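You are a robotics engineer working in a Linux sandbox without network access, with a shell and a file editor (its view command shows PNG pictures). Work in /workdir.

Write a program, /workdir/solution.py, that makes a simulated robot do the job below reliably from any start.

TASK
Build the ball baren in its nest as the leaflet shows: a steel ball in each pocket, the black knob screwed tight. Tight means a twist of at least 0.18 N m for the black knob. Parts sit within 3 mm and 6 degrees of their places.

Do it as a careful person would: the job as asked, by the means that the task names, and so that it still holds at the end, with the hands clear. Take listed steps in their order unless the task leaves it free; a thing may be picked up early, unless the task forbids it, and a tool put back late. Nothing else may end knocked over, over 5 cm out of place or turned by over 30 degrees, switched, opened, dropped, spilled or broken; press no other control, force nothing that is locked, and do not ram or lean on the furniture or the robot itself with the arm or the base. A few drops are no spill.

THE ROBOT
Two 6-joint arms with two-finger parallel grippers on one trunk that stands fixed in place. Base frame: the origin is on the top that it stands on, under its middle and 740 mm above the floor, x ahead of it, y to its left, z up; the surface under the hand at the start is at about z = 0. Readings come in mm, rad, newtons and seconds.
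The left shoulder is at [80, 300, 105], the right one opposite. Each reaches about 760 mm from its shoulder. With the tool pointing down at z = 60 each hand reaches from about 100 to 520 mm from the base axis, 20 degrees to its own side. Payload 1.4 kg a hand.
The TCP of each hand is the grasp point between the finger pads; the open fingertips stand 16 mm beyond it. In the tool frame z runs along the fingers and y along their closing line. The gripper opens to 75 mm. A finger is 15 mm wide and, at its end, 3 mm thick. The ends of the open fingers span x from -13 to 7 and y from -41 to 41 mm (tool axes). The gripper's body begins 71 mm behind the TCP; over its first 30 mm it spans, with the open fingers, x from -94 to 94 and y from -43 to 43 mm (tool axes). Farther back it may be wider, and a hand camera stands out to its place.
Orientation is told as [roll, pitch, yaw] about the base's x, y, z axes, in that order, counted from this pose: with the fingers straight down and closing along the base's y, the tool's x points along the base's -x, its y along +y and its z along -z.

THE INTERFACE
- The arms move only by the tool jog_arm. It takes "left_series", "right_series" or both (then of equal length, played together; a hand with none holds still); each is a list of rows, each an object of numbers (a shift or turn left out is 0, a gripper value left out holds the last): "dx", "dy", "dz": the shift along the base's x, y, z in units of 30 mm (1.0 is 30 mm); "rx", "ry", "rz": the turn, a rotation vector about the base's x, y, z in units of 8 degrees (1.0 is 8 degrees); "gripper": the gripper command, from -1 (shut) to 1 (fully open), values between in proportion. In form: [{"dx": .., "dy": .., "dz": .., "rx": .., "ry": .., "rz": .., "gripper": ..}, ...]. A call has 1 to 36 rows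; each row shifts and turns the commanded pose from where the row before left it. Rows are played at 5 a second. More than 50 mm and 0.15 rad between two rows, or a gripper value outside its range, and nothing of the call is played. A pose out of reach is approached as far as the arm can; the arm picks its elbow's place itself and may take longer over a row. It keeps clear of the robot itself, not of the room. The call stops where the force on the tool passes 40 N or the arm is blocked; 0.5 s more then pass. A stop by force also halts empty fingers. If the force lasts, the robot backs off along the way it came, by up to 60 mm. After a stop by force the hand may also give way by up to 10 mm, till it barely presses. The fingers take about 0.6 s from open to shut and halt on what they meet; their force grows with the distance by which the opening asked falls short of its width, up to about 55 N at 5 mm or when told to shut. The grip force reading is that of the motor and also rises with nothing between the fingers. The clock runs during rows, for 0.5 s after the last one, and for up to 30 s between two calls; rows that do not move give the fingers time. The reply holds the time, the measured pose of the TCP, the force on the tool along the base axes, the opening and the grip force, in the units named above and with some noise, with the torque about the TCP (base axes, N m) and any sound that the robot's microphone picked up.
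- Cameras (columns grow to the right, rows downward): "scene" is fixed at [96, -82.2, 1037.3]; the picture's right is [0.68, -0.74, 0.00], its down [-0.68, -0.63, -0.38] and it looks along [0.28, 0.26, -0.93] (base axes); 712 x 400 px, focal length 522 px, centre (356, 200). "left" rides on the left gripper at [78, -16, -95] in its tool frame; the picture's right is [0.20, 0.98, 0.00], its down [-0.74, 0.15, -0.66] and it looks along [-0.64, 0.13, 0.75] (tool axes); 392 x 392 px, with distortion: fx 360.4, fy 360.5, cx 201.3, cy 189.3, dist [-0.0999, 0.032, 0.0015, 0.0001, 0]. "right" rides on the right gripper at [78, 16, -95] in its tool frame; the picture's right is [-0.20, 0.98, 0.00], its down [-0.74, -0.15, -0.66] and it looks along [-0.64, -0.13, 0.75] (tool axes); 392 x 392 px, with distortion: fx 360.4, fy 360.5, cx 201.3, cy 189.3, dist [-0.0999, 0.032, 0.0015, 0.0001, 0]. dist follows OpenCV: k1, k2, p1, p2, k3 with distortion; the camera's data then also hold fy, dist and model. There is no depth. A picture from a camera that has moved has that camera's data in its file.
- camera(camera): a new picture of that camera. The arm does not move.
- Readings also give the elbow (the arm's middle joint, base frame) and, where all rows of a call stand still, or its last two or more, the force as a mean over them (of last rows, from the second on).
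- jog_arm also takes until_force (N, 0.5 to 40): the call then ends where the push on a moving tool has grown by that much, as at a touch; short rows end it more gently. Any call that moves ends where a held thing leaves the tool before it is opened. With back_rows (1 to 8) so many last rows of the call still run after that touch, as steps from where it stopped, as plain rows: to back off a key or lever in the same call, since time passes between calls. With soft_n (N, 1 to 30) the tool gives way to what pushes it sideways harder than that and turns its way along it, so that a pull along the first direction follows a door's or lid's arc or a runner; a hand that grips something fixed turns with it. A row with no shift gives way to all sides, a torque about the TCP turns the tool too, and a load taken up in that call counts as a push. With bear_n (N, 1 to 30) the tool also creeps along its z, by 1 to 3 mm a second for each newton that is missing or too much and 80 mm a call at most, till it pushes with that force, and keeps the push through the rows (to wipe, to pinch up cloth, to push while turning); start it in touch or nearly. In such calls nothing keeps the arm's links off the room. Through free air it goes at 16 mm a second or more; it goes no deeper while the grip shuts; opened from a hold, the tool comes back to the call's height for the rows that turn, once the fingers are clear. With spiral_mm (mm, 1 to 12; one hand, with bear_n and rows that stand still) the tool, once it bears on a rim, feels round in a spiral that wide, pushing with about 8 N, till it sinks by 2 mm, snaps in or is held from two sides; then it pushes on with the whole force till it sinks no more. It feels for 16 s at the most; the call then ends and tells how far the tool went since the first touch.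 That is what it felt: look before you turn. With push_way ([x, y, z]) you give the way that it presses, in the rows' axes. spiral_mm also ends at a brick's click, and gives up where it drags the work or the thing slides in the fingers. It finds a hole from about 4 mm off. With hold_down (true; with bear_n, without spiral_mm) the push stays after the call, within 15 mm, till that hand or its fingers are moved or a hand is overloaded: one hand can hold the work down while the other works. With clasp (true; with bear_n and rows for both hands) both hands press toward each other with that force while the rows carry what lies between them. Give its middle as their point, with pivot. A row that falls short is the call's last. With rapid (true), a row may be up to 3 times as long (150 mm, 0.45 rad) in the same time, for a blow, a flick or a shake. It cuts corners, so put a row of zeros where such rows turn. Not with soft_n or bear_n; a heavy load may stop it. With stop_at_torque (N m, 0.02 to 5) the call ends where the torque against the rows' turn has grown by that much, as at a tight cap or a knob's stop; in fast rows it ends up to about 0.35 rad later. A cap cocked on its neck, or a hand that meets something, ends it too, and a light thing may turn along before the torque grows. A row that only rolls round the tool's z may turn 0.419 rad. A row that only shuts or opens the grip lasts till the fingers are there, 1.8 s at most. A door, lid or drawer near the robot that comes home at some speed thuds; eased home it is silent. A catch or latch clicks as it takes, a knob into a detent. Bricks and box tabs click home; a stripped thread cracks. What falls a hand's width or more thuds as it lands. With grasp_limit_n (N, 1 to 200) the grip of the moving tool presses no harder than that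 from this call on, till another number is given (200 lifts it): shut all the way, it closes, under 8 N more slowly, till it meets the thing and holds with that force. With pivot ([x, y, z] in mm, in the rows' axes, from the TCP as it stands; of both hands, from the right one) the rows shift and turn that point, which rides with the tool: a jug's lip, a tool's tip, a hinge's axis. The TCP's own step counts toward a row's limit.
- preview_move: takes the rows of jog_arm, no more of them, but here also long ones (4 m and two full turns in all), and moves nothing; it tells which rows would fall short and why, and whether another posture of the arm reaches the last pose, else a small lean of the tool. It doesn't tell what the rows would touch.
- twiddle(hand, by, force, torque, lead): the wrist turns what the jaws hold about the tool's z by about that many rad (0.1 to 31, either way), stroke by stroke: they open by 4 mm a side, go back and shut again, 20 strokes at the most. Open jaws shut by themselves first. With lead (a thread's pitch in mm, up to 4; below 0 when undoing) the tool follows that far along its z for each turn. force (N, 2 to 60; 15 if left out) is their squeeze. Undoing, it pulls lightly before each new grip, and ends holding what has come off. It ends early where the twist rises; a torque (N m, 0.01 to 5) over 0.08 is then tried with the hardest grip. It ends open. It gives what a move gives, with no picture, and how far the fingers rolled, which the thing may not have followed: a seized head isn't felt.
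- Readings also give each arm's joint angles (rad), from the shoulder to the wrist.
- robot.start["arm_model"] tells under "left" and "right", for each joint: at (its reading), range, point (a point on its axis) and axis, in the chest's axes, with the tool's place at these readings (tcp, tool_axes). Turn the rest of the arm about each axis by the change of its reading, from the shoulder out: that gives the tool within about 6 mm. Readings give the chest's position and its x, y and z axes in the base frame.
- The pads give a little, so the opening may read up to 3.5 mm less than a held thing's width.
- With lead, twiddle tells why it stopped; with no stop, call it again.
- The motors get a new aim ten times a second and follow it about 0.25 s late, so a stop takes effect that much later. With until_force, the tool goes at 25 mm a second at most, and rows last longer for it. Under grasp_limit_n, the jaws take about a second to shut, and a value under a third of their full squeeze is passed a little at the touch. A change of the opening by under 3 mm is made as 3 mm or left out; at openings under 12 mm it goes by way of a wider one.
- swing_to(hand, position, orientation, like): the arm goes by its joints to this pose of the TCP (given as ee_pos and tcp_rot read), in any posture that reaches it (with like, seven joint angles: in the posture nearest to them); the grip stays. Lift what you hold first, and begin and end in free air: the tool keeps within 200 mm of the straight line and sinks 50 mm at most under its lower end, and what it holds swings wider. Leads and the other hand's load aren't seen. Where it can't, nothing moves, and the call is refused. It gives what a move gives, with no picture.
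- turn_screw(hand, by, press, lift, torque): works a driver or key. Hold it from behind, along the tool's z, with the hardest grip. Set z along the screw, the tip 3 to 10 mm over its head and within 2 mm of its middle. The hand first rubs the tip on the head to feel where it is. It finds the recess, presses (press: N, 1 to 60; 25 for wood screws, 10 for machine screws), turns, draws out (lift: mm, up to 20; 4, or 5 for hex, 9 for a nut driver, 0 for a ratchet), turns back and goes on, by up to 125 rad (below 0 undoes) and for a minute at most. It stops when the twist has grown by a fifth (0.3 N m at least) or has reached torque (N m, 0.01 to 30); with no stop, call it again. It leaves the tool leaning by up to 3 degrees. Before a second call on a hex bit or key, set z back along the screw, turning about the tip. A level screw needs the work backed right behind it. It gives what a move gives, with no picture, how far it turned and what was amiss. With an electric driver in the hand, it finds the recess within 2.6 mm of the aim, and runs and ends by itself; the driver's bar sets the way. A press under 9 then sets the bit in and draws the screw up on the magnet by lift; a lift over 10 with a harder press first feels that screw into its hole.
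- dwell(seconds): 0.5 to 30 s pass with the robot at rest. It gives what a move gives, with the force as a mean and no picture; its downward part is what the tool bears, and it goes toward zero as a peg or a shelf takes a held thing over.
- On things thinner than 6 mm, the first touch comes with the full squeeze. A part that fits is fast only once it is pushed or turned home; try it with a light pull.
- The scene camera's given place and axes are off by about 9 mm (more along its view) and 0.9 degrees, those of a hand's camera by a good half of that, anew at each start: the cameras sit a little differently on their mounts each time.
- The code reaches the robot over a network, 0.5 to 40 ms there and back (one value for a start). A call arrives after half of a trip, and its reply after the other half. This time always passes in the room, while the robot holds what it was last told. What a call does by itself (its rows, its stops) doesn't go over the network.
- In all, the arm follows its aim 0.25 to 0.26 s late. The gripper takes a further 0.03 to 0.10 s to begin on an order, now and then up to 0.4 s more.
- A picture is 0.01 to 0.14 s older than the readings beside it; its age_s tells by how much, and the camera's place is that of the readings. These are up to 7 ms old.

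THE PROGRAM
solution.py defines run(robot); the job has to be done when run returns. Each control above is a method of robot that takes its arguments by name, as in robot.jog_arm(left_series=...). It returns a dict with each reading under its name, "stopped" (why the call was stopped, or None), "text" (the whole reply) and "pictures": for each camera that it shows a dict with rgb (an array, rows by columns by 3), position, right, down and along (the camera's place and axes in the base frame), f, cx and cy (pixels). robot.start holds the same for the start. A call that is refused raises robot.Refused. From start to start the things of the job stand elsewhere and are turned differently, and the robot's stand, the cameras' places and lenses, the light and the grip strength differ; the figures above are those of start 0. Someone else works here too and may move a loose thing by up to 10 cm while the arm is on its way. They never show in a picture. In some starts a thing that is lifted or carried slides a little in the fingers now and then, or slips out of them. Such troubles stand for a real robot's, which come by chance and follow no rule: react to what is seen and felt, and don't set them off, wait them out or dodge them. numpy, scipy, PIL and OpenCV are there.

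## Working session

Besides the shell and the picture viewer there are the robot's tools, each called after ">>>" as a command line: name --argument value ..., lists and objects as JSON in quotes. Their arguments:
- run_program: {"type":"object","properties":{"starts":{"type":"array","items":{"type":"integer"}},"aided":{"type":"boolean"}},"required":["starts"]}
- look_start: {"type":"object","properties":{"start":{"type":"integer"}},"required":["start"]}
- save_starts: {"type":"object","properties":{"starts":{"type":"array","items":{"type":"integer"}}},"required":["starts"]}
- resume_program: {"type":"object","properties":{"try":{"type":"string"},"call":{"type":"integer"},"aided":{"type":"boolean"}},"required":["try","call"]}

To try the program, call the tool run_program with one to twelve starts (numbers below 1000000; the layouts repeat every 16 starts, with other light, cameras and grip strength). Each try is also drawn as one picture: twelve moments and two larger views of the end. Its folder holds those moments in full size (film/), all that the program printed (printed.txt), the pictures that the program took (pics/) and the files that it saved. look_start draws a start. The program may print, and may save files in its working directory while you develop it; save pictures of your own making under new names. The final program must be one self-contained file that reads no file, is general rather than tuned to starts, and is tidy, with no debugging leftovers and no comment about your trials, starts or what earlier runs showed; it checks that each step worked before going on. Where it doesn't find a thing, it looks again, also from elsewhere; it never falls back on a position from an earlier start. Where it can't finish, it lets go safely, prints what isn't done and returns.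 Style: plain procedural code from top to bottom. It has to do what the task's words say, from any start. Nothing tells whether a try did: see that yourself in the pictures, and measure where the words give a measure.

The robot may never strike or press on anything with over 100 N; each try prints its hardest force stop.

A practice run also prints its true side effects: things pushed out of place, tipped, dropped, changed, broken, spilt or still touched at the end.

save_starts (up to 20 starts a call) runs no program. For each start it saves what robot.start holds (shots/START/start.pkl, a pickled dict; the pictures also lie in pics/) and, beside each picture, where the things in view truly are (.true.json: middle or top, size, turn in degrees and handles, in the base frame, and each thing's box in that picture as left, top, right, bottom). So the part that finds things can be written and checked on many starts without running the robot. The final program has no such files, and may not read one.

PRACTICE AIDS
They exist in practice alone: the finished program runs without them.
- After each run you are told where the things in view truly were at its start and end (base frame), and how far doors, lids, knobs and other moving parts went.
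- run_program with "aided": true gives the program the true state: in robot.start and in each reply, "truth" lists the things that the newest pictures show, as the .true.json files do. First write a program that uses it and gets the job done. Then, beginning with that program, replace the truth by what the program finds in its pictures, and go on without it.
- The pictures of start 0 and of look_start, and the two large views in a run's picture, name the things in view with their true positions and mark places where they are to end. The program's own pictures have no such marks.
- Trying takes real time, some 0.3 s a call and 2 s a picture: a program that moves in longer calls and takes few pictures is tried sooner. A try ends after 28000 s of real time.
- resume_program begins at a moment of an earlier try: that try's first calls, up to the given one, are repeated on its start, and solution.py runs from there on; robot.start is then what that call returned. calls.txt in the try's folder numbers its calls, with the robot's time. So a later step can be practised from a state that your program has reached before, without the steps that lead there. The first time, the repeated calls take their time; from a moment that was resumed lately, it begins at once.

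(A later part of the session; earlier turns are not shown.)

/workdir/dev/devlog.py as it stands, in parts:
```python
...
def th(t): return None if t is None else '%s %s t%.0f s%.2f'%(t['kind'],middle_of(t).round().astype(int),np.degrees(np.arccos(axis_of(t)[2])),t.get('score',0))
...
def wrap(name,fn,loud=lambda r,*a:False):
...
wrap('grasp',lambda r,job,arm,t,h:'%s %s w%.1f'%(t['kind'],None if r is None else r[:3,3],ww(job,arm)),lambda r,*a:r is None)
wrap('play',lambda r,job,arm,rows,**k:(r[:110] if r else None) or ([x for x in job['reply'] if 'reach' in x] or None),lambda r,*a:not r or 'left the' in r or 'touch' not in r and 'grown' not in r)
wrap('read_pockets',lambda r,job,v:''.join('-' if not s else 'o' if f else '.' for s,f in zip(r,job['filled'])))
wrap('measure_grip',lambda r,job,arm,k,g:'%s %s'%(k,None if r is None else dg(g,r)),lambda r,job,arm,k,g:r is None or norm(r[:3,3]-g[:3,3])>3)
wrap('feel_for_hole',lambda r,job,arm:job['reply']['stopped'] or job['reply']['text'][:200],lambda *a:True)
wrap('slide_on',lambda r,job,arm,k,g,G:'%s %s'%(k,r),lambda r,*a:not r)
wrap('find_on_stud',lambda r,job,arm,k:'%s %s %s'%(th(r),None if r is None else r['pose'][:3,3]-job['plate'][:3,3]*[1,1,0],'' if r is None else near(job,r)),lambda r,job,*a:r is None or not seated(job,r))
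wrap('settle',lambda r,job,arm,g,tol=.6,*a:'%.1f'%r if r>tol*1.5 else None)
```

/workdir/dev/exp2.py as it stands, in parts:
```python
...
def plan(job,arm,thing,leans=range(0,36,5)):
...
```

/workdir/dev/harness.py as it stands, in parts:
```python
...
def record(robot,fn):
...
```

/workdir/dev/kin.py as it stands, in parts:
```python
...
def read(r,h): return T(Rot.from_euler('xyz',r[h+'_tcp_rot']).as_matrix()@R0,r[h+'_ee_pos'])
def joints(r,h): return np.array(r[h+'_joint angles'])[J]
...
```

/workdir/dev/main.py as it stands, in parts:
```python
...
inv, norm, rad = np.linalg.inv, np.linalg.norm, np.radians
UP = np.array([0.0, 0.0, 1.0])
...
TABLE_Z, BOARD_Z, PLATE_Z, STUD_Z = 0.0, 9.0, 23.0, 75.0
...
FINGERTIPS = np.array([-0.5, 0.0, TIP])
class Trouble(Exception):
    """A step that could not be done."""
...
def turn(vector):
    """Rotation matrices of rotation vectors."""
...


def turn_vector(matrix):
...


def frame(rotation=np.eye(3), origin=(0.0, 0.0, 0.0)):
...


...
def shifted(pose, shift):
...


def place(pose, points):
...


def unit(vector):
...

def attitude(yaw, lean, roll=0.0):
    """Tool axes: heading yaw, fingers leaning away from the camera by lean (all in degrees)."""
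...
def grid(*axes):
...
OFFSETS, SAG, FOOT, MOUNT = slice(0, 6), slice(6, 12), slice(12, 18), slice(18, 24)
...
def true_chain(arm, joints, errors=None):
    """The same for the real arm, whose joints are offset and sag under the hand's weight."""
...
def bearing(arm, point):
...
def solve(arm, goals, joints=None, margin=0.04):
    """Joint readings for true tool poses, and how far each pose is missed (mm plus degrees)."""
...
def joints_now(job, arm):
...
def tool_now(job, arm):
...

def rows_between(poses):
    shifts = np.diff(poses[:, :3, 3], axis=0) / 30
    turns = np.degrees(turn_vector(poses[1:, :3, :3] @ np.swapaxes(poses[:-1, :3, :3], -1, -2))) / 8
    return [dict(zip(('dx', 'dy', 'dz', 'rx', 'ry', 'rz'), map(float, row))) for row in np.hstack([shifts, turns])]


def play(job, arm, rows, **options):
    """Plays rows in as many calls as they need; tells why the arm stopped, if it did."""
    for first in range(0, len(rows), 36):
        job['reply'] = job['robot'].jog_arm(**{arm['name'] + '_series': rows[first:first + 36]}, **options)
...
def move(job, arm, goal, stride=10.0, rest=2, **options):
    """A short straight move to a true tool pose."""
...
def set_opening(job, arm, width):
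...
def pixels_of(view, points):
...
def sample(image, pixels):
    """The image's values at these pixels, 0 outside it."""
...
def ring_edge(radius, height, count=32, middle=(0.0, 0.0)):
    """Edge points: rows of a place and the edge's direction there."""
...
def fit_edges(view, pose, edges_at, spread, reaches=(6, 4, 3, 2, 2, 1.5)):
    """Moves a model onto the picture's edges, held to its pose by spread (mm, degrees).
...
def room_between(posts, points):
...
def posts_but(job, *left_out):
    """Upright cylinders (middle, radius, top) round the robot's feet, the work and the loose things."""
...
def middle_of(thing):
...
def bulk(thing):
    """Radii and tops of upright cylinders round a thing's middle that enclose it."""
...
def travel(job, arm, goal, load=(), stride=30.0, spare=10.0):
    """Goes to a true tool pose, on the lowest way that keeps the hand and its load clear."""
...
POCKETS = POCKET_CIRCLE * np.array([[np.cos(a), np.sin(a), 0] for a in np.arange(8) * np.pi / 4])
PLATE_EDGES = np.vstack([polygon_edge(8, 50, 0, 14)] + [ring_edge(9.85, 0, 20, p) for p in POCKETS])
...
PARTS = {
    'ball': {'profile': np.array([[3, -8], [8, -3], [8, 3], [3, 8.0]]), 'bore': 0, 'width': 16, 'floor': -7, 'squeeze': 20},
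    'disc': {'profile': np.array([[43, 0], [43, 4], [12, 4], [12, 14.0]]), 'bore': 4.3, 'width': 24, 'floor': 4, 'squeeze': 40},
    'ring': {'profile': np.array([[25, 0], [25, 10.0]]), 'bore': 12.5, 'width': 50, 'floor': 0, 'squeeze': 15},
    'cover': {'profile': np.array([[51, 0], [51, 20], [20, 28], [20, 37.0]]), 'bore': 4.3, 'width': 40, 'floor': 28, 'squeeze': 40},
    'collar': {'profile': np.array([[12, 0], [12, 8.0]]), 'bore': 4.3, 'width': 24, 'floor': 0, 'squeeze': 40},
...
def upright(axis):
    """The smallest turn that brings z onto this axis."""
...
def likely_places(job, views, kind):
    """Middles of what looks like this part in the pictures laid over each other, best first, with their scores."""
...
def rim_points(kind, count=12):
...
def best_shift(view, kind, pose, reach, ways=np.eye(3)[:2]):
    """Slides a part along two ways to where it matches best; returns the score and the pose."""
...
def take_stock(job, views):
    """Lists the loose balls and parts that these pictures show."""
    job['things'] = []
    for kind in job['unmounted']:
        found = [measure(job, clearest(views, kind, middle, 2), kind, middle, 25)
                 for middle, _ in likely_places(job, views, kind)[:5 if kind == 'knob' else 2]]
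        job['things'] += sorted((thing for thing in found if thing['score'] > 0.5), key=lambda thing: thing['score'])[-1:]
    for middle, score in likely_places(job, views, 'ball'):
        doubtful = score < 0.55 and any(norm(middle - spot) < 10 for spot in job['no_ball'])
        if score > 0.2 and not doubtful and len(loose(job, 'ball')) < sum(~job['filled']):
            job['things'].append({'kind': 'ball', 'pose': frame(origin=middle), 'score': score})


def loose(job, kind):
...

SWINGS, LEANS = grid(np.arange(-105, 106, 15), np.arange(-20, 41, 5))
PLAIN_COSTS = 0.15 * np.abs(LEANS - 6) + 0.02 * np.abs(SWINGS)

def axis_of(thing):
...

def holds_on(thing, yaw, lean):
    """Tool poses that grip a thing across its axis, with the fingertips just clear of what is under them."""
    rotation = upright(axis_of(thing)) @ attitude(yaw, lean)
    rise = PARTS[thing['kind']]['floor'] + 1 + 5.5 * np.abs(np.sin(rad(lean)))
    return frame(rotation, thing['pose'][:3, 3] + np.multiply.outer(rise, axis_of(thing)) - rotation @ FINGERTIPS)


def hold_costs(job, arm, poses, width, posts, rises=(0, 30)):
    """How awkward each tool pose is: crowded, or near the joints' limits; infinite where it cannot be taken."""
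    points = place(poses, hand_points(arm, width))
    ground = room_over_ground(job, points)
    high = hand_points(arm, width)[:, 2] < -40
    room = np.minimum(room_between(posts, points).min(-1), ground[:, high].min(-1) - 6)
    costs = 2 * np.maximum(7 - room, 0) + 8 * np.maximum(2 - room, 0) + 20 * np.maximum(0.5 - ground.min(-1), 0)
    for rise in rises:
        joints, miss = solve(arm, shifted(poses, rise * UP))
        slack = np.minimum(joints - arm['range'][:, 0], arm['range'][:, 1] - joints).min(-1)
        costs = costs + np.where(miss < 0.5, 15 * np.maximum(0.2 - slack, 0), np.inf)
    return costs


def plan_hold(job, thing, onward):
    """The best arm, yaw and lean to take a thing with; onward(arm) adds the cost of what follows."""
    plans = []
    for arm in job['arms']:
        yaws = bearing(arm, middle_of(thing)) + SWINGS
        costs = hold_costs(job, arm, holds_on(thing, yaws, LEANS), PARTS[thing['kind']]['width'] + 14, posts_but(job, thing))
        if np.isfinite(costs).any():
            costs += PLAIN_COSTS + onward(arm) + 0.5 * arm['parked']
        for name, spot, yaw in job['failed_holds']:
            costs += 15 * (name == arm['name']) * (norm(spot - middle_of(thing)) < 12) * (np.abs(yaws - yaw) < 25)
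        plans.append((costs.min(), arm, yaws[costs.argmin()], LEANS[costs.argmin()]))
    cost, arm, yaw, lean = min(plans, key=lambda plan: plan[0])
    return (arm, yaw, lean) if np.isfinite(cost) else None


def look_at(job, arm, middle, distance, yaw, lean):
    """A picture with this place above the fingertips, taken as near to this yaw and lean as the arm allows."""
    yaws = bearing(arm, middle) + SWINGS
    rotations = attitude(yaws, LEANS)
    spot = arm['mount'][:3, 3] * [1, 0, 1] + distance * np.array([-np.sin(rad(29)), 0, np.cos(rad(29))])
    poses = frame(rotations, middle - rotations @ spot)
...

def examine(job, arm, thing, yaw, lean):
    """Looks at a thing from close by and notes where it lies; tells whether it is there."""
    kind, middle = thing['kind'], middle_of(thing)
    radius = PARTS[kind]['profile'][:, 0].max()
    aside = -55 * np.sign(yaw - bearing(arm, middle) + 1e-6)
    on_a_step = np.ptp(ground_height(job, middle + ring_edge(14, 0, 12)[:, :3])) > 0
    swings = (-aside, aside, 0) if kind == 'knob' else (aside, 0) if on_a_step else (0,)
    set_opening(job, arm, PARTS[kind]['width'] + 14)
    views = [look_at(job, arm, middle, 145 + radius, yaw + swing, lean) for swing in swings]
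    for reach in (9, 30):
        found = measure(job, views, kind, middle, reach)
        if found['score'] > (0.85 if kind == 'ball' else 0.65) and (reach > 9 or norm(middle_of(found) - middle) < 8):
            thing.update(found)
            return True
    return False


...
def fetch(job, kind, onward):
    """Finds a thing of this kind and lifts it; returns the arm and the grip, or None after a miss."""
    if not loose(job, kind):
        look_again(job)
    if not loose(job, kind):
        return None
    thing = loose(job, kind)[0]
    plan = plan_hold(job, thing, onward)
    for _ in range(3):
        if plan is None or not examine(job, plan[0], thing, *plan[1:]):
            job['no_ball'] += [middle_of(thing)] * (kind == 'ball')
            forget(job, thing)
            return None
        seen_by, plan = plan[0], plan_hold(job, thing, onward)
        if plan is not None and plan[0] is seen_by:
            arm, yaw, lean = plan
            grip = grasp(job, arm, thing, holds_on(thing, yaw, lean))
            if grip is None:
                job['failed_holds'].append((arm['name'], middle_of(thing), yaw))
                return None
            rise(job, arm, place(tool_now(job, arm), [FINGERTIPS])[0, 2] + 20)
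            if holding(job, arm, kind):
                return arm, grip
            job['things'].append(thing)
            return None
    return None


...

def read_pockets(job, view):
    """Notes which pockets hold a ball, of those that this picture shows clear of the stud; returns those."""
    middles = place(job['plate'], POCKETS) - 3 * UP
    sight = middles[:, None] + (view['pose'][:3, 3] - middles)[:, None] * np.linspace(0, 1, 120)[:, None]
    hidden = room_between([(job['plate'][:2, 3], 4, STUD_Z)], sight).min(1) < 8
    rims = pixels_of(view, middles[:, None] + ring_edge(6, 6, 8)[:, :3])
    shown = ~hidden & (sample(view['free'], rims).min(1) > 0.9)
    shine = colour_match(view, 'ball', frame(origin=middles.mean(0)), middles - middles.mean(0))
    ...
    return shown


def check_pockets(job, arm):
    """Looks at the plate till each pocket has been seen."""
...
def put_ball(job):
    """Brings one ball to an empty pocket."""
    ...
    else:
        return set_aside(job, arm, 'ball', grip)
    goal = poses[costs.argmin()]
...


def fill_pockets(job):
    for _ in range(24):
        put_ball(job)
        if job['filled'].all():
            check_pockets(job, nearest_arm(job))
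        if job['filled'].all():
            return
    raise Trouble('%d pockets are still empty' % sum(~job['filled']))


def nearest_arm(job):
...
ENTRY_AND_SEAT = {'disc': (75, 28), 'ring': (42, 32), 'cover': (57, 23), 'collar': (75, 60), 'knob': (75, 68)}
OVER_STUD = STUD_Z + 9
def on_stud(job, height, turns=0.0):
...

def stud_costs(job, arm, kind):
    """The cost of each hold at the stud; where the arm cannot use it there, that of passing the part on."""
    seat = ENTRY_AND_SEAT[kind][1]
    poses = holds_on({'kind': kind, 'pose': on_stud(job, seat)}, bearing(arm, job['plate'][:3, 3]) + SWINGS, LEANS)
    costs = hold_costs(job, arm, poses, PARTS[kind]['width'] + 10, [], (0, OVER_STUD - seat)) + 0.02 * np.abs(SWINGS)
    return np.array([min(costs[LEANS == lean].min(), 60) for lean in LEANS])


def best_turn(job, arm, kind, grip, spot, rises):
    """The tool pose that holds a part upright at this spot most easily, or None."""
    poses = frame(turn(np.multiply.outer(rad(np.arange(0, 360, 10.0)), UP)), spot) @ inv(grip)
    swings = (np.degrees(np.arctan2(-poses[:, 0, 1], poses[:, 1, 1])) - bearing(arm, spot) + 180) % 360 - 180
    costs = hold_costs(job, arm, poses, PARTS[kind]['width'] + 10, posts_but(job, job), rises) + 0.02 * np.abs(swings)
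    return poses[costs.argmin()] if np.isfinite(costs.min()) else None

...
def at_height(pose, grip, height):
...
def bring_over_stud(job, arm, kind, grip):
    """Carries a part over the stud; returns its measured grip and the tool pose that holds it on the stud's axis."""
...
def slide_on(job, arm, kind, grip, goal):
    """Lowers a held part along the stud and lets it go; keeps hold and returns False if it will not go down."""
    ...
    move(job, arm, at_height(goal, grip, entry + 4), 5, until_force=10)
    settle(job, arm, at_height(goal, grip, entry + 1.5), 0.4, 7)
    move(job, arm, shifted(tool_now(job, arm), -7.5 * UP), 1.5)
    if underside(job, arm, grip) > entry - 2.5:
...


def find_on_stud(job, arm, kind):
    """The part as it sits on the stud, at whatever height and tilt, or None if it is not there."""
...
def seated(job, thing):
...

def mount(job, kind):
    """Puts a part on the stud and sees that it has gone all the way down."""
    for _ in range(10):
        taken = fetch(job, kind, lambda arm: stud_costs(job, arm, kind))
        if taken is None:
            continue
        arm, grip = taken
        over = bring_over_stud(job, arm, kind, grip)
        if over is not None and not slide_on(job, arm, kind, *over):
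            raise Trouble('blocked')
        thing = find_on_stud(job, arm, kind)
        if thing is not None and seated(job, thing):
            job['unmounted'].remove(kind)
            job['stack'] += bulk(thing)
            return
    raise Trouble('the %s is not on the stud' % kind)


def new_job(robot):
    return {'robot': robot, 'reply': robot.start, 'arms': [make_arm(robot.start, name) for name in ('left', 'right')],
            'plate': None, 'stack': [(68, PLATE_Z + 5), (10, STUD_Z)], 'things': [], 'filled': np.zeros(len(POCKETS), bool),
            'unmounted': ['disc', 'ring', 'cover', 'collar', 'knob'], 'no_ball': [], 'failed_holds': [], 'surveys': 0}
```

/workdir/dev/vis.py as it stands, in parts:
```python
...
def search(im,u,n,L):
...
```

```bash
cd /workdir/dev; cat > p1.py <<'EOF'
import re
s=open('main.py').read()
def rep(a,b,n=1):
    global s
    assert s.count(a)>=1,a
    assert n!=1 or s.count(a)==1,('many',a)
    s=s.replace(a,b)
def fn(name,new):
    """replace a whole top-level function"""
    global s
    m=re.search(r'^def %s\(.*?(?=^\S|\Z)'%name,s.replace('\ndef %s('%name,'\ndef %s('%name),re.S|re.M) if 0 else None
    i=s.index('\ndef %s('%name)+1
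    j=re.search(r'\n\n\n(?=\S)|\Z',s[i:]).start()+i
    s=s[:i]+new.strip('\n')+s[j:] if new.strip() else s[:i]+s[j+3:]
def save(): open('main.py','w').write(s.rstrip('\n')+'\n')
EOF
cat > e.py <<'EOF'
from p1 import *
fn('rows_between','''
def rows_between(poses):
    """The rows that lead through these poses, each step split as far as a row's limits demand."""
    shifts = np.diff(poses[:, :3, 3], axis=0) / 30
    turns = np.degrees(turn_vector(poses[1:, :3, :3] @ np.swapaxes(poses[:-1, :3, :3], -1, -2))) / 8
    counts = (1 + np.maximum(norm(shifts, axis=1) / 1.6, norm(turns, axis=1) / 1.05)).astype(int)
    steps = np.repeat(np.hstack([shifts, turns]) / counts[:, None], counts, axis=0)
    return [dict(zip(('dx', 'dy', 'dz', 'rx', 'ry', 'rz'), map(float, step))) for step in steps]
''')
fn('settle','''
def with_still_wrist(job, arm, point, shift):
    """The tool pose that shifts a point of the tool a little by the first three joints alone."""
    now, (pose, points, axes) = tool_now(job, arm), true_chain(arm, joints_now(job, arm))
    steps = np.linalg.solve(np.cross(axes[:3], place(pose, [point]) - points[:3]).T, shift)
    rotation = turn(steps @ axes[:3]) @ now[:3, :3]
    return frame(rotation, place(now, [point])[0] + shift - rotation @ point)


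def settle(job, arm, goal, tolerance=0.6, tries=5, point=FINGERTIPS):
    """Corrects for the soft joints till a point of the tool is at its goal; returns the miss that is left."""
    start, asked = place(tool_now(job, arm), [point])[0], np.zeros(3)
    for attempt in range(tries + 1):
        now = tool_now(job, arm)
        spot = place(now, [point])[0]
        miss = place(goal, [point])[0] - spot
        askew = np.degrees(norm(turn_vector(goal[:3, :3] @ now[:3, :3].T)))
        blocked = norm(start + asked - spot) > 6
        if (norm(miss) < tolerance and askew < 2) or blocked or attempt == tries:
            return norm(miss)
        coarse = askew > 1.5 or norm(miss) > 6
        move(job, arm, goal if coarse else with_still_wrist(job, arm, point, miss), stride=3, rest=1, until_force=14)
        asked += miss
''')
rep("""SWINGS, LEANS = grid(np.arange(-105, 106, 15), np.arange(-20, 41, 5))
PLAIN_COSTS = 0.15 * np.abs(LEANS - 6) + 0.02 * np.abs(SWINGS)
""","""SWINGS, LEANS = grid(np.arange(-105, 106, 15), np.arange(-40, 41, 5))
PLAIN_COSTS = 0.15 * np.abs(LEANS - 6) + 0.02 * np.abs(SWINGS)
KNOB_RIM = 22.8

""")
fn('holds_on','''
def tilt_of(axis):
    return np.degrees(np.arccos(np.clip(axis[..., 2], -1, 1)))


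def toppled(thing):
    return thing['kind'] == 'knob' and tilt_of(axis_of(thing)) > 35


def holds_on(thing, yaw, lean):
    """Tool poses that grip a thing across its axis, with the fingertips just clear of what is under them."""
    if toppled(thing):
        rotation, rim = attitude(yaw, lean), place(thing['pose'], [KNOB_RIM * UP])[0]
        return frame(rotation, rim - rotation @ (FINGERTIPS - 4.5 * UP))
    rotation = upright(axis_of(thing)) @ attitude(yaw, lean)
    rise = PARTS[thing['kind']]['floor'] + 1 + 5.5 * np.abs(np.sin(rad(lean)))
    return frame(rotation, thing['pose'][:3, 3] + np.multiply.outer(rise, axis_of(thing)) - rotation @ FINGERTIPS)


def yaws_for(arm, thing):
    """The headings to take a thing from: for a knob on its side, along it; for a standing one, square to a flat."""
    yaws, axis = bearing(arm, middle_of(thing)) + SWINGS, axis_of(thing)
    if thing['kind'] != 'knob':
        return yaws
    way, step = (axis, 180) if abs(axis[2]) < 0.8 else (thing['pose'][:3, 0], 30)
    heading = np.degrees(np.arctan2(way[1], way[0]))
    return heading + step * np.round((yaws - heading) / step)
''')
rep("""        costs = costs + np.where(miss < 0.5, 15 * np.maximum(0.2 - slack, 0), np.inf)
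""","""        stretch = np.maximum(1.3 - joints[..., 2], 0)
        costs = costs + np.where(miss < 0.5, 15 * np.maximum(0.2 - slack, 0) + 3 * stretch, np.inf)
""")
rep('''"""How awkward each tool pose is: crowded, or near the joints' limits; infinite where it cannot be taken."""''','''"""How awkward each tool pose is: crowded, far out or near the joints' limits; infinite where it cannot be taken."""''')
fn('plan_hold','''
def plan_hold(job, thing, onward):
    """The best arm, yaw and lean to take a thing with; onward(arm) adds the cost of what follows."""
    plans = []
    for arm in job['arms']:
        yaws = yaws_for(arm, thing)
        poses = holds_on(thing, yaws, LEANS)
        costs = hold_costs(job, arm, poses, PARTS[thing['kind']]['width'] + 14, posts_but(job, thing)) + PLAIN_COSTS
        costs += 0.01 * norm(middle_of(thing)[:2] - arm['points'][0][:2]) + arm['parked']
        if toppled(thing):
            askew = np.degrees(np.arccos(np.clip(-poses[:, :3, 2] @ axis_of(thing), -1, 1)))
            costs += 2 * np.maximum(askew - LEANS.max() + 5, 0)
        elif np.isfinite(costs).any():
            costs += onward(arm)
        for name, spot, yaw in job['failed_holds']:
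            costs += 15 * (name == arm['name']) * (norm(spot - middle_of(thing)) < 12) * (np.abs(yaws - yaw) < 25)
        plans.append((costs.min(), arm, yaws[costs.argmin()], LEANS[costs.argmin()]))
    cost, arm, yaw, lean = min(plans, key=lambda plan: plan[0])
    return (arm, yaw, lean) if np.isfinite(cost) else None
''')
rep("""        if found['score'] > (0.85 if kind == 'ball' else 0.65) and (reach > 9 or norm(middle_of(found) - middle) < 8):
""","""        if kind == 'ball' and in_a_pocket(job, views[-1], middle_of(found)):
            read_pockets(job, views[-1])
        elif found['score'] > (0.8 if kind == 'ball' else 0.65) and (reach > 9 or norm(middle_of(found) - middle) < 8):
""")
rep("""    set_opening(job, arm, PARTS[kind]['width'] + 14)
    views = [look_at(""","""    set_opening(job, arm, PARTS[kind]['width'] + 14)
    if threaded(job, thing):
        thing.update(find_on_stud(job, arm, kind) or {'score': 0})
        return thing['score'] > 0
    views = [look_at(""")
rep("""def examine(job""",'''def threaded(job, thing):
    """Whether a part is on the stud."""
    return thing['kind'] != 'ball' and norm(middle_of(thing)[:2] - job['plate'][:2, 3]) < 20


def examine(job''')
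rep("""            rise(job, arm, place(tool_now(job, arm), [FINGERTIPS])[0, 2] + 20)
""","""            lift = OVER_STUD - thing['pose'][2, 3] if threaded(job, thing) else 20
            rise(job, arm, place(tool_now(job, arm), [FINGERTIPS])[0, 2] + lift)
""")
rep("""    for middle, score in likely_places(job, views, 'ball'):
        doubtful = score < 0.55 and any(norm(middle - spot) < 10 for spot in job['no_ball'])
        if score > 0.2 and not doubtful and len(loose(job, 'ball')) < sum(~job['filled']):
""","""    parts = [post for thing in job['things'] for post in [(middle_of(thing)[:2], *size) for size in bulk(thing)]]
    for middle, score in likely_places(job, views, 'ball'):
        doubtful = score < 0.55 and any(norm(middle - spot) < 10 for spot in job['no_ball'])
        if score > 0.2 and not doubtful and room_between(parts, middle) > 0 and len(loose(job, 'ball')) < sum(~job['filled']):
""")
fn('read_pockets','''
def in_a_pocket(job, view, middle):
    """Whether the ball that a picture shows at this place is one of those in the pockets."""
    ways = unit(np.vstack([middle, place(job['plate'], POCKETS - 3 * UP)]) - view['pose'][:3, 3])
    return norm(ways[1:] - ways[0], axis=1).min() * norm(middle - view['pose'][:3, 3]) < 3.5


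def read_pockets(job, view):
    """Notes which pockets hold a ball, of those that this picture shows clear of the stud; returns those."""
    plate = fit_edges(view, job['plate'], lambda _: PLATE_EDGES, [2, 2, 0.5, 0.2, 0.2, 2], (6, 4, 3, 2))[0]
    middles = place(plate, POCKETS - 3 * UP)
    sight = middles[:, None] + (view['pose'][:3, 3] - middles)[:, None] * np.linspace(0, 1, 120)[:, None]
    hidden = room_between([(job['plate'][:2, 3], 4, STUD_Z)], sight).min(1) < 8
    rims = pixels_of(view, middles[:, None] + ring_edge(6, 6, 8)[:, :3])
    shown = ~hidden & (sample(view['free'], rims).min(1) > 0.9)
    scores = np.array([best_shift(view, 'ball', frame(origin=middle), 1.6)[0] for middle in middles])
    job['pocket_scores'] = np.where(shown, scores, np.nan)
    job['filled'][shown] = scores[shown] > 0.65
    return shown
''')
fn('fill_pockets','''
def fill_pockets(job):
    for _ in range(24):
        put_ball(job)
        if job['filled'].all() or not loose(job, 'ball'):
            check_pockets(job, nearest_arm(job))
        if job['filled'].all():
            return
    raise Trouble('%d pockets are still empty' % sum(~job['filled']))
''')
fn('stud_costs','''
def stud_costs(job, arm, kind):
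    """The cost of each hold at the stud; where the arm cannot use it there, that of passing the part on."""
    seat = ENTRY_AND_SEAT[kind][1]
    poses = holds_on({'kind': kind, 'pose': on_stud(job, seat)}, bearing(arm, job['plate'][:3, 3]) + SWINGS, LEANS)
    costs = hold_costs(job, arm, poses, PARTS[kind]['width'] + 10, [], (0, OVER_STUD - seat)) + 0.02 * np.abs(SWINGS)
    if kind == 'knob':
        costs[(LEANS != 0) | (arm is not screwing_arm(job))] = np.inf
    return np.array([min(costs[LEANS == lean].min(), 60) for lean in LEANS])


def screwing_arm(job):
    return min(job['arms'], key=lambda arm: norm(job['plate'][:2, 3] - arm['points'][0][:2] - arm['errors'][FOOT][:2]))
''')
rep("""    settle(job, arm, at_height(goal, grip, entry + 1.5), 0.4, 7)
""","""    mouth = place(grip, [(STUD_Z - entry) * UP * (kind != 'ring')])[0]
    settle(job, arm, at_height(goal, grip, entry + 1.5), 0.4, 7, mouth)
""")
fn('set_aside','''
def free_spots(job, kind):
    """Places on the bare half of the board with room for a part, the handiest first."""
    x, y = grid(np.arange(-75, 106, 20), np.arange(-260, 101, 20))
    spots = place(job['plate'], np.c_[x, y, 0 * x + BOARD_Z - PLATE_Z])
    room = room_between(posts_but(job), spots) - PARTS[kind]['profile'][:, 0].max()
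    reach = norm(spots[:, :2] - screwing_arm(job)['points'][0][:2], axis=1)
    costs = np.maximum(50 - room, 0) + 5 * np.maximum(20 - room, 0) + 0.2 * np.maximum(np.abs(reach - 260) - 70, 0)
    return spots[np.argsort(costs)], np.sort(costs)


def set_aside(job, arm, kind, grip):
    """Puts a held thing down, as upright as the grip allows, where it can be taken anew."""
    options = []
    for spot, cost in zip(*free_spots(job, kind)):
        if len(options) >= 3 and cost >= min(option[0] for option in options):
            break
        rotations = attitude(bearing(arm, spot) + SWINGS, LEANS)
        lowest = place(frame(rotations) @ grip, rim_points(kind))[..., 2].min(1)
        poses = frame(rotations, spot - (rotations @ grip[:3, 3]) * [1, 1, 0] - np.multiply.outer(lowest, UP))
        costs = hold_costs(job, arm, poses, PARTS[kind]['width'] + 14, posts_but(job)) + PLAIN_COSTS + cost
        costs += 2 * tilt_of(rotations @ grip[:3, 2]) * (kind != 'ball')
        options += [(costs.min(), poses[costs.argmin()])] * int(np.isfinite(costs.min()))
        if len(options) >= 12:
            break
    if not options:
        raise Trouble('there is no place to put the %s down' % kind)
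    goal = min(options, key=lambda option: option[0])[1]
    travel(job, arm, shifted(goal, 20 * UP), place(grip, rim_points(kind, 30)))
    move(job, arm, shifted(goal, 3 * UP), 4, until_force=10)
    settle(job, arm, goal, 1.0, 3)
    set_opening(job, arm, PARTS[kind]['width'] + 14)
    thing = {'kind': kind, 'pose': goal @ grip, 'score': 0}
    rise(job, arm, max(top for _, top in bulk(thing)) + 15)
    job['things'].append(thing)
''')
fn('mount','''
def mount(job, kind):
    """Puts a part on the stud and sees that it has gone all the way down."""
    for _ in range(10):
        taken = fetch(job, kind, lambda arm: stud_costs(job, arm, kind))
        if taken is None:
            continue
        arm, grip = taken
        for _ in range(3):
            over = bring_over_stud(job, arm, kind, grip)
            if over is None or slide_on(job, arm, kind, *over):
                break
            grip = over[0]
            move(job, arm, at_height(over[1], grip, OVER_STUD), 4)
        else:
            set_aside(job, arm, kind, grip)
        thing = None if loose(job, kind) else find_on_stud(job, arm, kind)
        if thing is not None and seated(job, thing):
            job['unmounted'].remove(kind)
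            job['stack'] += bulk(thing)
            return
        job['things'] += [thing] * (thing is not None)
    raise Trouble('the %s is not on the stud' % kind)
''')
save()
EOF
python e.py; python - <<'EOF'
import re
s=open('/workdir/dev/devlog.py').read()
s=s.replace("""for s,f in zip(r,job['filled'])))""","""for s,f in zip(r,job['filled']))+' '+str(np.round(job['pocket_scores']*100)))""")
s=s.replace("""wrap('settle',lambda r,job,arm,g,tol=.6,*a:'%.1f'%r if r>tol*1.5 else None)""","""_settle=M.settle
def settle2(job,arm,g,tol=.6,*a):
    R=job['robot']; n=len(R.calls); r=_settle(job,arm,g,tol,*a); open('settle.txt','a').write('%d %s %.1f %d %.2f\\n'%(R.base+n,arm['name'],tol,len(R.calls)-n,r)); return r
M.settle=settle2
wrap('settle',lambda r,job,arm,g,tol=.6,*a:'%.1f'%r if r>tol*1.5 else None)
wrap('set_aside',lambda r,job,arm,k,g:'%s %s'%(arm['name'],th(job['things'][-1])),lambda *a:True)""")
open('/workdir/dev/devlog.py','w').write(s)
EOF
cd ..; cat > solution.py <<'EOF'
import sys; sys.path.insert(0,'/workdir/dev')
import harness, exp6
def run(robot): harness.record(robot, exp6.go)
EOF
python -c "import sys; sys.path.insert(0,'dev'); import exp6"
```

```text
(no output)
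```

>>> run_program --starts '[17,5]' --aided true

```text
start 17: the program ran to its end; ended at 1021 s after 582 calls; force stops 0; side effects: none; picture: runs/016_start17/film.png
truly, at the start (base frame, mm): steel ball middle [218.0, 153.0, 17.0], turned -54.0 degrees; steel ball middle [174.0, 159.0, 8.0], turned -88.0 degrees; steel ball middle [202.0, 246.0, 17.0], turned -178.0 degrees; steel ball middle [240.0, 259.0, 17.0], turned -90.0 degrees; steel ball middle [403.0, 255.0, 17.0], turned -77.0 degrees; steel ball middle [326.0, 306.0, 17.0], turned 152.0 degrees; steel ball middle [318.0, 266.0, 17.0], turned -73.0 degrees; steel ball middle [293.0, 352.0, 8.0], turned 15.0 degrees; white thrust disc middle [373.0, 118.0, 16.0], turned 88.0 degrees; red cushion ring middle [470.0, 279.0, 12.0], turned 78.0 degrees; beech cover middle [399.0, -222.0, 28.0], turned 94.0 degrees; brass collar middle [167.0, 16.0, 4.0], turned -179.0 degrees; black knob middle [294.0, -151.0, 25.0], turned -90.0 degrees; yellow t-shirt middle [422.0, -497.0, 35.0], its own corners (two of the hem, then the upper outer ends) [[345.0, -504.0, 5.0], [417.0, -495.0, 6.0], [473.0, -598.0, 5.0], [368.0, -422.0, 5.0]], the middle of its top edge [508.0, -521.0, 9.0], 21% lying open; washing tub middle [420.0, -510.0, 43.0], turned -90.0 degrees; baren work board middle [325.0, -10.0, 10.0], turned -90.0 degrees
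truly, at the end (base frame, mm): beech cover middle [299.0, -11.0, 41.0], turned 128.0 degrees; brass collar middle [299.0, -11.0, 64.0], turned 149.0 degrees; black knob middle [294.0, -151.0, 25.0], turned -90.0 degrees; ball plate middle [299.0, -11.0, 44.0], turned -90.0 degrees; baren work board middle [325.0, -10.0, 10.0], turned -90.0 degrees; yellow t-shirt middle [422.0, -497.0, 35.0], its own corners (two of the hem, then the upper outer ends) [[345.0, -504.0, 5.0], [417.0, -495.0, 6.0], [473.0, -598.0, 5.0], [368.0, -422.0, 5.0]], the middle of its top edge [508.0, -521.0, 9.0], 21% lying open; washing tub middle [420.0, -510.0, 43.0], turned -90.0 degrees; ball baren leaflet middle [591.0, -21.0, 133.0], turned -91.0 degrees
 as was asked; the commanded pose now li
370 find_on_stud ring [298 -12  44] t4 s0.95 [ 0.3 -0.3 39.5] err [-1.4 -0.2  1.4] t16
373 find_on_stud ring [297 -12  40] t2 s0.93 [ 0.1 -0.1 34.7] err [-1.7 -0.1 -3.3] t16
384 measure_grip ring [-3.2 -0.8 -5.4] [-9.2 10.4  0.6]
397 feel_for_hole time_s: 698.9
left_ee_pos: [294.8, -7.5, 56.8]
left_tcp_rot: [0.19, -0.359, -1.024]
left_force: [1.2, -1.1, 7.8]
left_mean force: [-0.96, 0.58, 7.64]
left_ft_torque: [-0.11, 0.12, 0.03]
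left_grip_widt
397 slide_on ring False
412 feel_for_hole time_s: 734.9
left_ee_pos: [292.4, -7.2, 57.0]
left_tcp_rot: [0.213, -0.267, -0.992]
left_force: [-0.8, 2.1, 8.6]
left_mean force: [-1.0, 0.65, 7.68]
left_ft_torque: [-0.11, 0.14, -0.07]
left_grip_wid
412 slide_on ring False
429 feel_for_hole time_s: 772.2
left_ee_pos: [293.4, -9.3, 56.3]
left_tcp_rot: [0.194, -0.19, -0.967]
left_force: [-1.0, 3.8, 7.5]
left_mean force: [-0.57, 0.84, 7.65]
left_ft_torque: [-0.16, 0.08, -0.1]
left_grip_widt
429 slide_on ring False
432 play stopped in row 3 (left hand): the force on the tool changed by as much as was asked; the commanded pose now li
437 set_aside left ring [ 221 -210   20] t14 s0.00
449 measure_grip ring [-3.9 -1.   3.4] [ 0.9 -2.3  0. ]
468 find_on_stud ring [294 -16  44] t19 s1.15 [-1.9 -3.  39.6] err [1.8 0.9 0.3] t19
471 find_on_stud ring [293 -16  44] t19 s1.13 [-2.7 -2.7 39.8] err [1.1 1.3 0.5] t19
517 measure_grip cover [-2.4 -0.2 -1.9] [ 0.1 -1.4 -0. ]
524 play stopped in row 10 (right hand): the force on the tool changed by as much as was asked; the commanded pose now 
525 play stopped in row 3 (right hand): the force on the tool changed by as much as was asked; the commanded pose now l
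526 play stopped in row 4 (right hand): the force on the tool changed by as much as was asked; the commanded pose now l
530 find_on_stud cover [298 -12  51] t2 s0.84 [ 0.3 -0.2 32. ] err [-0.1  0.6 -0.5] t2
533 find_on_stud cover [297 -12  52] t2 s0.97 [ 0.6 -0.1 33.2] err [-0.8  1.1  0.7] t2
552 play stopped in row 10 (right hand): the force on the tool changed by as much as was asked; the commanded pose now 
553 play stopped in row 4 (right hand): the force on the tool changed by as much as was asked; the commanded pose now l
578 play stopped in row 3 (left hand): it sank and bears again, or is held from two sides; the commanded pose is now th
578 feel_for_hole stopped in row 3 (left hand): it sank and bears again, or is held from two sides; the commanded pose is now the measured one
cpu 36 s

start 5: the program ran to its end; ended at 1746 s after 938 calls; force stops 0; side effects: none; picture: runs/016_start5/film.png
truly, at the start (base frame, mm): steel ball middle [238.0, -10.0, 17.0], turned 146.0 degrees; steel ball middle [293.0, -23.0, 17.0], turned -157.0 degrees; steel ball middle [224.0, 135.0, 8.0], turned -159.0 degrees; steel ball middle [306.0, 122.0, 17.0], turned 154.0 degrees; steel ball middle [446.0, 187.0, 17.0], turned 169.0 degrees; steel ball middle [342.0, 159.0, 17.0], turned 115.0 degrees; steel ball middle [368.0, 213.0, 17.0], turned 85.0 degrees; steel ball middle [469.0, 238.0, 8.0], turned 139.0 degrees; white thrust disc middle [470.0, -86.0, 16.0], turned -70.0 degrees; red cushion ring middle [508.0, 177.0, 14.0], turned 40.0 degrees; beech cover middle [453.0, -266.0, 28.0], turned 134.0 degrees; brass collar middle [269.0, -123.0, 13.0], turned -80.0 degrees; black knob middle [167.0, -181.0, 16.0], turned 2.0 degrees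; ball plate middle [350.0, -110.0, 44.0], turned -90.0 degrees; baren work board middle [375.0, -110.0, 10.0], turned -90.0 degrees; ball baren leaflet middle [638.0, -110.0, 133.0], turned -90.0 degrees
truly, at the end (base frame, mm): steel ball middle [376.0, -130.0, 20.0], turned 19.0 degrees; steel ball middle [353.0, -73.0, 20.0], turned -98.0 degrees; steel ball middle [376.0, -83.0, 20.0], turned -85.0 degrees; steel ball middle [385.0, -106.0, 20.0], turned 89.0 degrees; steel ball middle [319.0, -106.0, 20.0], turned 103.0 degrees; steel ball middle [352.0, -139.0, 20.0], turned 124.0 degrees; steel ball middle [329.0, -83.0, 20.0], turned 83.0 degrees; steel ball middle [329.0, -129.0, 20.0], turned -139.0 degrees; white thrust disc middle [275.0, -310.0, 16.0], turned -114.0 degrees; red cushion ring middle [512.0, 180.0, 14.0], turned 40.0 degrees; beech cover middle [455.0, -263.0, 28.0], turned 134.0 degrees; brass collar middle [271.0, -119.0, 13.0], turned -80.0 degrees; black knob middle [167.0, -181.0, 16.0], turned 2.0 degrees; ball plate middle [352.0, -106.0, 44.0], turned -90.0 degrees; baren work board middle [377.0, -106.0, 10.0], turned -90.0 degrees; yellow t-shirt middle [472.0, -597.0, 35.0], its own corners (two of the hem, then the upper outer ends) [[395.0, -604.0, 5.0], [467.0, -595.0, 6.0], [523.0, -698.0, 5.0], [418.0, -522.0, 5.0]], the middle of its top edge [558.0, -621.0, 9.0], 21% lying open
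or_hole time_s: 1427.1
left_ee_pos: [222.4, 362.0, 163.0]
left_tcp_rot: [-0.049, -0.007, 0.504]
left_force: [0.5, -0.4, 0.5]
left_mean force: [-0.03, -0.05, -0.02]
left_ft_torque: [0.02, 0.0, 0.02]
left_grip_
773 slide_on disc False
779 set_aside right disc [ 297 -303   16] t1 s0.00
796 feel_for_hole time_s: 1477.5
left_ee_pos: [222.3, 362.0, 163.0]
left_tcp_rot: [-0.049, -0.007, 0.504]
left_force: [-0.5, 0.1, 0.5]
left_mean force: [-0.04, -0.07, 0.06]
left_ft_torque: [0.0, 0.01, -0.02]
left_grip_
796 slide_on disc False
809 feel_for_hole time_s: 1507.5
left_ee_pos: [222.3, 362.0, 163.0]
left_tcp_rot: [-0.049, -0.007, 0.504]
left_force: [-0.2, -0.9, -0.2]
left_mean force: [0.05, -0.04, 0.03]
left_ft_torque: [-0.01, 0.01, 0.05]
left_gri
809 slide_on disc False
820 feel_for_hole time_s: 1535.5
left_ee_pos: [222.3, 362.0, 163.0]
left_tcp_rot: [-0.049, -0.007, 0.504]
left_force: [-0.1, 0.6, -0.8]
left_mean force: [0.03, -0.01, 0.0]
left_ft_torque: [0.01, 0.0, 0.03]
left_grip_wi
820 slide_on disc False
828 set_aside right disc [ 297 -303   16] t0 s0.00
839 play stopped in row 6 (right hand): the held thing left the tool; the commanded pose is now the measured one
841 find_on_stud None None 
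879 look_again ['disc', 'ring', 'cover', 'collar', 'knob']
905 feel_for_hole time_s: 1673.6
left_ee_pos: [224.3, 363.2, 164.1]
left_tcp_rot: [-0.038, -0.009, 0.508]
left_force: [-0.2, 0.2, 0.4]
left_mean force: [-0.1, -0.3, -0.29]
left_ft_torque: [0.0, -0.04, 0.02]
left_grip_w
905 slide_on disc False
918 feel_for_hole time_s: 1703.5
left_ee_pos: [224.1, 363.1, 164.1]
left_tcp_rot: [-0.038, -0.009, 0.508]
left_force: [0.1, 0.5, -0.3]
left_mean force: [0.01, -0.22, -0.05]
left_ft_torque: [0.0, 0.01, 0.04]
left_grip_w
918 slide_on disc False
931 feel_for_hole time_s: 1733.3
left_ee_pos: [224.0, 363.1, 164.2]
left_tcp_rot: [-0.038, -0.009, 0.506]
left_force: [-0.6, -0.4, -0.1]
left_mean force: [0.07, -0.2, -0.03]
left_ft_torque: [0.06, -0.04, 0.05]
left_gri
931 slide_on disc False
938 set_aside right disc [ 297 -303   17] t2 s0.00
Traceback (most recent call last):
  File "/workdir/dev/harness.py", line 30, in record
    try: fn(R)
         ~~^^^
  File "/workdir/dev/exp6.py", line 7, in go
    for k in ('disc','ring','cover','collar'): M.mount(job,k); mark(job,k)
                                               ~~~~~~~^^^^^^^
  File "/workdir/dev/main.py", line 1369, in mount
    raise Trouble('the %s is not on the stud' % kind)
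main.Trouble: the disc is not on the stud
cpu 88 s
```

```bash
cd /workdir; sed -i "s/job\['reply'\]\['stopped'\] or job\['reply'\]\['text'\]\[:200\]/(job['reply']['stopped'] or '')[:70]/; s/r\[:110\] if r/r[:75] if r/; s/'touch' not in r and 'grown' not in r/'changed by as' not in r and 'sank' not in r/" dev/devlog.py; grep -A400 "mark balls" runs/016_start5/log.txt | grep -v "^left\|^$" | cut -c1-170 | head -50; echo; grep -v "^left\|^$" runs/016_start5/log.txt | head -48 | cut -c1-150; awk '{n[$3]++; c[$3]+=$4; if($5>$3*1.5)b[$3]++} END{for(k in n)print k,n[k],c[k]/n[k],b[k]}' runs/016_*/settle.txt
```

```text
mark balls 391
394 examine right True disc [494 -74  18] t0 s1.06 err [ 1.9 -0.6  1.5] t0
399 grasp disc [ 3.3  0.  23.1] w22.7
403 measure_grip disc [-0.1 -0.  -1.1] [-0.1 -0.   0. ]
415 feel_for_hole time_s: 700.4
415 slide_on disc False
418 measure_grip disc [-0.1 -0.   0. ] [ 0.1 -0.2  0. ]
430 feel_for_hole time_s: 732.6
430 slide_on disc False
433 measure_grip disc [-0.  0. -0.] [ 0.1 -0.1  0. ]
445 feel_for_hole time_s: 764.6
445 slide_on disc False
453 set_aside right disc [ 297 -303   16] t0 s0.00
455 examine right True disc [ 298 -303   17] t0 s1.15 err [ 0.9 -1.3  1. ] t0
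463 grasp disc [ 0.   0.  21.9] w22.6
466 measure_grip disc [ 0.7 -0.1 -0.6] [-0.4 -0.  -0. ]
476 feel_for_hole time_s: 822.7
476 slide_on disc False
479 measure_grip disc [-0.8  0.  -0.3] [ 0.2 -3.9 -0. ]
490 feel_for_hole time_s: 853.7
490 slide_on disc False
493 measure_grip disc [-1.6  0.  -0.9] [-0.1 -8.3 -0. ]
503 feel_for_hole time_s: 885.4
503 slide_on disc False
509 settle 5.6
512 set_aside right disc [ 297 -303   18] t2 s0.00
514 examine right True disc [ 293 -306   17] t0 s1.10 err [ 0.7 -0.7  1.2] t0
519 grasp disc [-0.1 -0.  20.7] w21.6
521 play stopped in row 5 (right hand): the held thing left the tool; the commanded pose is now the measured one
523 find_on_stud None None 
562 take_stock disc [ 303 -308   17] t0 s0.92; ring [531 189  14] t0 s1.08; cover [ 477 -252   28] t0 s0.96; collar [ 290 -110   13] t0 s1.08; knob [ 187 -178   16] t0 s0
562 look_again ['disc', 'ring', 'cover', 'collar', 'knob']
566 examine right True disc [ 304 -307   17] t0 s1.14 err [ 1.  -0.8  0.9] t0
571 grasp disc [-0.2  0.1 20.3] w21.6
574 measure_grip disc [-0.1 -0.1 -0.2] [-0.5  0.1  0. ]
583 settle 0.6
586 feel_for_hole time_s: 1022.4
586 slide_on disc False
589 measure_grip disc [-0.  0. -0.] [ 0.  -0.1 -0. ]
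599 feel_for_hole time_s: 1052.5
599 slide_on disc False
602 measure_grip disc [-0.  0. -0.] [ 0.  -0.1 -0. ]
614 feel_for_hole time_s: 1084.5
614 slide_on disc False
620 set_aside right disc [ 297 -303   16] t1 s0.00
622 examine right True disc [ 296 -309   17] t0 s1.09 err [ 0.4 -1.4  1.1] t0
627 grasp disc [ 0.1  0.  20.8] w21.6
630 measure_grip disc [ 0.1 -0.2 -0.4] [-0.6  0.  -0. ]
638 feel_for_hole time_s: 1135.8
638 slide_on disc False

40 fit_arm left n10 1.10 [ 0.   0.1 -0.4 -3.7  2.6 -3.5]
69 fit_arm right n10 0.45 [0.8 0.4 0.6 2.1 1.9 0.6]
77 take_stock disc [491 -77  16] t0 s0.90; ring [528 185  14] t0 s1.03; cover [ 476 -258   27] t0 s0.92; collar [ 290 -116   13] t0 s1.01; knob [175 4
mark found 77
80 examine right True ball [326 133  17] t0 s1.14 err [ 2.   3.1 -0. ] t0
85 grasp ball [-1.6  0.  12.2] w14.7
92 read_pockets --.---.. [nan nan 49. nan nan nan 31. 50.]
97 examine right True ball [243 144   8] t0 s1.14 err [ 1.8  2.6 -0. ] t0
106 grasp ball [-0.6  0.  11.4] w14.7
115 read_pockets oo-..--. [127. 132.  nan  60.  50.  nan  nan  34.]
118 examine right True ball [312 -16  17] t0 s1.13 err [-0.2 -0.2  0. ] t0
124 grasp ball [0.5 0.  9.3] w14.7
132 read_pockets oo--.--- [86. 96. nan nan 52. nan nan nan]
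136 examine left True ball [386 224  17] t0 s1.24 err [1.3 2.4 0. ] t0
141 grasp ball [-1.1  0.   9.7] w14.7
150 read_pockets -..o.... [nan 61. 64. 76. 32. 20. 24. 32.]
153 examine left True ball [361 167  17] t0 s1.32 err [ 1.7 -0.2  0. ] t20
158 grasp ball [-1.8  0.   9.3] w17.1
163 settle 4.9
167 read_pockets oooo..-o [80. 75. 93. 85.  2. 24. nan 85.]
170 examine left True ball [464 198  17] t0 s1.18 err [0.5 2.1 0. ] t1
174 grasp ball [-0.5  0.  10.3] w14.7
182 read_pockets .-ooo.-- [ 64.  nan 102. 104.  80.  21.  nan  nan]
188 examine right True ball [256  -1  17] t0 s1.19 err [-0.8  1.7  0. ] t1
194 grasp ball [-2.1  0.   9.4] w14.7
197 play stopped in row 7 (right hand): the force on the tool changed by as much as was asked; the commanded pose now l
198 play stopped in row 5 (right hand): the force on the tool changed by as much as was asked; the commanded pose now l
198 settle 11.6
201 read_pockets o-oo--.o [125.  nan 125. 134.  nan  nan  37. 136.]
207 examine left True ball [489 249   8] t0 s1.14 err [3.2 1.7 0. ] t0
211 play stopped in row 4 (left hand): the force on the tool changed by as much as was asked; the commanded pose now li
211 settle 8.3
212 grasp ball None w29.8
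216 examine left True ball [489 247   8] t0 s1.17 err [3.6 0.1 0. ] t0
221 settle 3.3
223 grasp ball None w29.8
227 examine left True ball [491 250   8] t0 s1.10 err [4.  2.8 0. ] t7
231 play stopped in row 7 (left hand): the force on the tool changed by as much as was asked; the commanded pose now li
232 settle 7.4
234 grasp ball None w29.8
238 examine left True ball [490 247   8] t0 s1.13 err [ 3.9 -0.1  0. ] t7
243 settle 3.2
245 grasp ball None w29.8
249 examine left True ball [490 249   8] t0 s1.13 err [3.8 1.9 0. ] t7
255 settle 5.9
257 grasp ball None w29.8
261 examine left True ball [489 254   8] t0 s1.09 err [ 0.7  5.3 -0. ] t22
268 grasp ball [-1.2  0.  11.5] w14.9
0.4 38 5.52632 12
1.0 51 1.66667 9
1.2 17 1.76471 3
1.5 10 2.3 
2.5 42 1.2619 
```

```bash
cd /workdir; grep -A400 "mark balls" runs/016_start17/log.txt | grep -v "^left\|^$" | cut -c1-150 | head -70
```

```text
mark balls 217
220 examine left True disc [370 115  16] t0 s1.17 err [-0.8 -0.5  0.3] t0
225 grasp disc [-0.6  0.  20.4] w22.1
228 measure_grip disc [-0.1 -0.  -0.5] [-0.   0.1  0. ]
241 slide_on disc True
243 find_on_stud disc [297 -12  35] t1 s0.95 [-0.4 -0.1 28.2] err [ 0.5 -1.1  0.2] t0
mark disc 243
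248 examine left True ring [471 276  13] t19 s0.89 err [2.3 0.4 0.6] t19
254 grasp ring [ 2.3 -0.  18.5] w46.2
257 measure_grip ring [-1.5  0.6  4.2] [-0.4 -1.   0. ]
270 settle 3.3
272 play stopped in row 4 (left hand): the force on the tool changed by as much as was asked; the commanded pose now li
273 play stopped in row 4 (left hand): the force on the tool changed by as much as was asked; the commanded pose now li
274 play stopped in row 4 (left hand): the force on the tool changed by as much as was asked; the commanded pose now li
276 slide_on ring True
278 find_on_stud ring [292  -5  46] t12 s1.18 [-4.3  5.7 40.8] err [-0.   0.5  0.7] t13
281 find_on_stud ring [297 -12  40] t2 s0.81 [ 0.2  0.1 34.8] err [ 5.  -5.7 -5.2] t13
281 examine left True ring [297 -12  40] t2 s0.81 err [ 5.  -5.7 -5.2] t13
286 grasp ring [ 0.1  0.  17.4] w48.6
290 measure_grip ring [ 4.7  0.2 -5.6] [-9.6 -8.3  0.1]
301 settle 1.5
304 feel_for_hole time_s: 501.9
305 play stopped in row 6 (left hand): the force on the tool changed by as much as was asked; the commanded pose now li
306 play stopped in row 4 (left hand): the force on the tool changed by as much as was asked; the commanded pose now li
307 play stopped in row 4 (left hand): the force on the tool changed by as much as was asked; the commanded pose now li
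309 slide_on ring True
311 find_on_stud ring [296 -11  40] t4 s1.06 [-0.3  0.3 35.3] err [ 0.4 -0.4  3.3] t0
314 find_on_stud ring [296 -11  41] t4 s1.08 [-0.3  0.3 35.8] err [ 0.5 -0.5  3.7] t0
314 examine left True ring [296 -11  41] t4 s1.08 err [ 0.5 -0.5  3.7] t0
320 grasp ring [-0.1 -0.  17. ] w48.6
323 measure_grip ring [0.  0.1 4.5] [ 2.2  2.2 -0. ]
330 feel_for_hole time_s: 557.2
330 slide_on ring False
333 measure_grip ring [-1.2 -0.1 -0.1] [-6.4 -4.3 -0.2]
344 settle 1.4
347 feel_for_hole time_s: 597.7
347 slide_on ring False
350 measure_grip ring [-0.6 -0.  -0.7] [-5.3 -4.1 -0.3]
360 settle 2.2
363 feel_for_hole time_s: 634.4
364 play stopped in row 3 (left hand): the force on the tool changed by as much as was asked; the commanded pose now li
365 play stopped in row 4 (left hand): the force on the tool changed by as much as was asked; the commanded pose now li
366 play stopped in row 4 (left hand): the force on the tool changed by as much as was asked; the commanded pose now li
368 slide_on ring True
370 find_on_stud ring [298 -12  44] t4 s0.95 [ 0.3 -0.3 39.5] err [-1.4 -0.2  1.4] t16
373 find_on_stud ring [297 -12  40] t2 s0.93 [ 0.1 -0.1 34.7] err [-1.7 -0.1 -3.3] t16
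373 examine left True ring [297 -12  40] t2 s0.93 err [-1.7 -0.1 -3.3] t16
380 settle 1.8
381 grasp ring [ 0.8 -0.  20. ] w49.3
384 measure_grip ring [-3.2 -0.8 -5.4] [-9.2 10.4  0.6]
397 feel_for_hole time_s: 698.9
397 slide_on ring False
400 measure_grip ring [-1.  -0.   0.4] [-1.  -3.9 -1.3]
412 feel_for_hole time_s: 734.9
412 slide_on ring False
415 measure_grip ring [-0.1  0.  -0.7] [-0.3 -3.9 -1.3]
429 feel_for_hole time_s: 772.2
429 slide_on ring False
432 play stopped in row 3 (left hand): the force on the tool changed by as much as was asked; the commanded pose now li
435 settle 2.2
437 set_aside left ring [ 221 -210   20] t14 s0.00
441 examine right True ring [ 221 -213   14] t0 s1.32 err [ 1.  -0.3 -0.2] t0
446 grasp ring [-0.5  0.  18.4] w46.2
449 measure_grip ring [-3.9 -1.   3.4] [ 0.9 -2.3  0. ]
460 settle 0.9
466 slide_on ring True
468 find_on_stud ring [294 -16  44] t19 s1.15 [-1.9 -3.  39.6] err [1.8 0.9 0.3] t19
471 find_on_stud ring [293 -16  44] t19 s1.13 [-2.7 -2.7 39.8] err [1.1 1.3 0.5] t19
471 examine left True ring [293 -16  44] t19 s1.13 err [1.1 1.3 0.5] t19
480 grasp ring [-0.1  0.  16.8] w49.3
```

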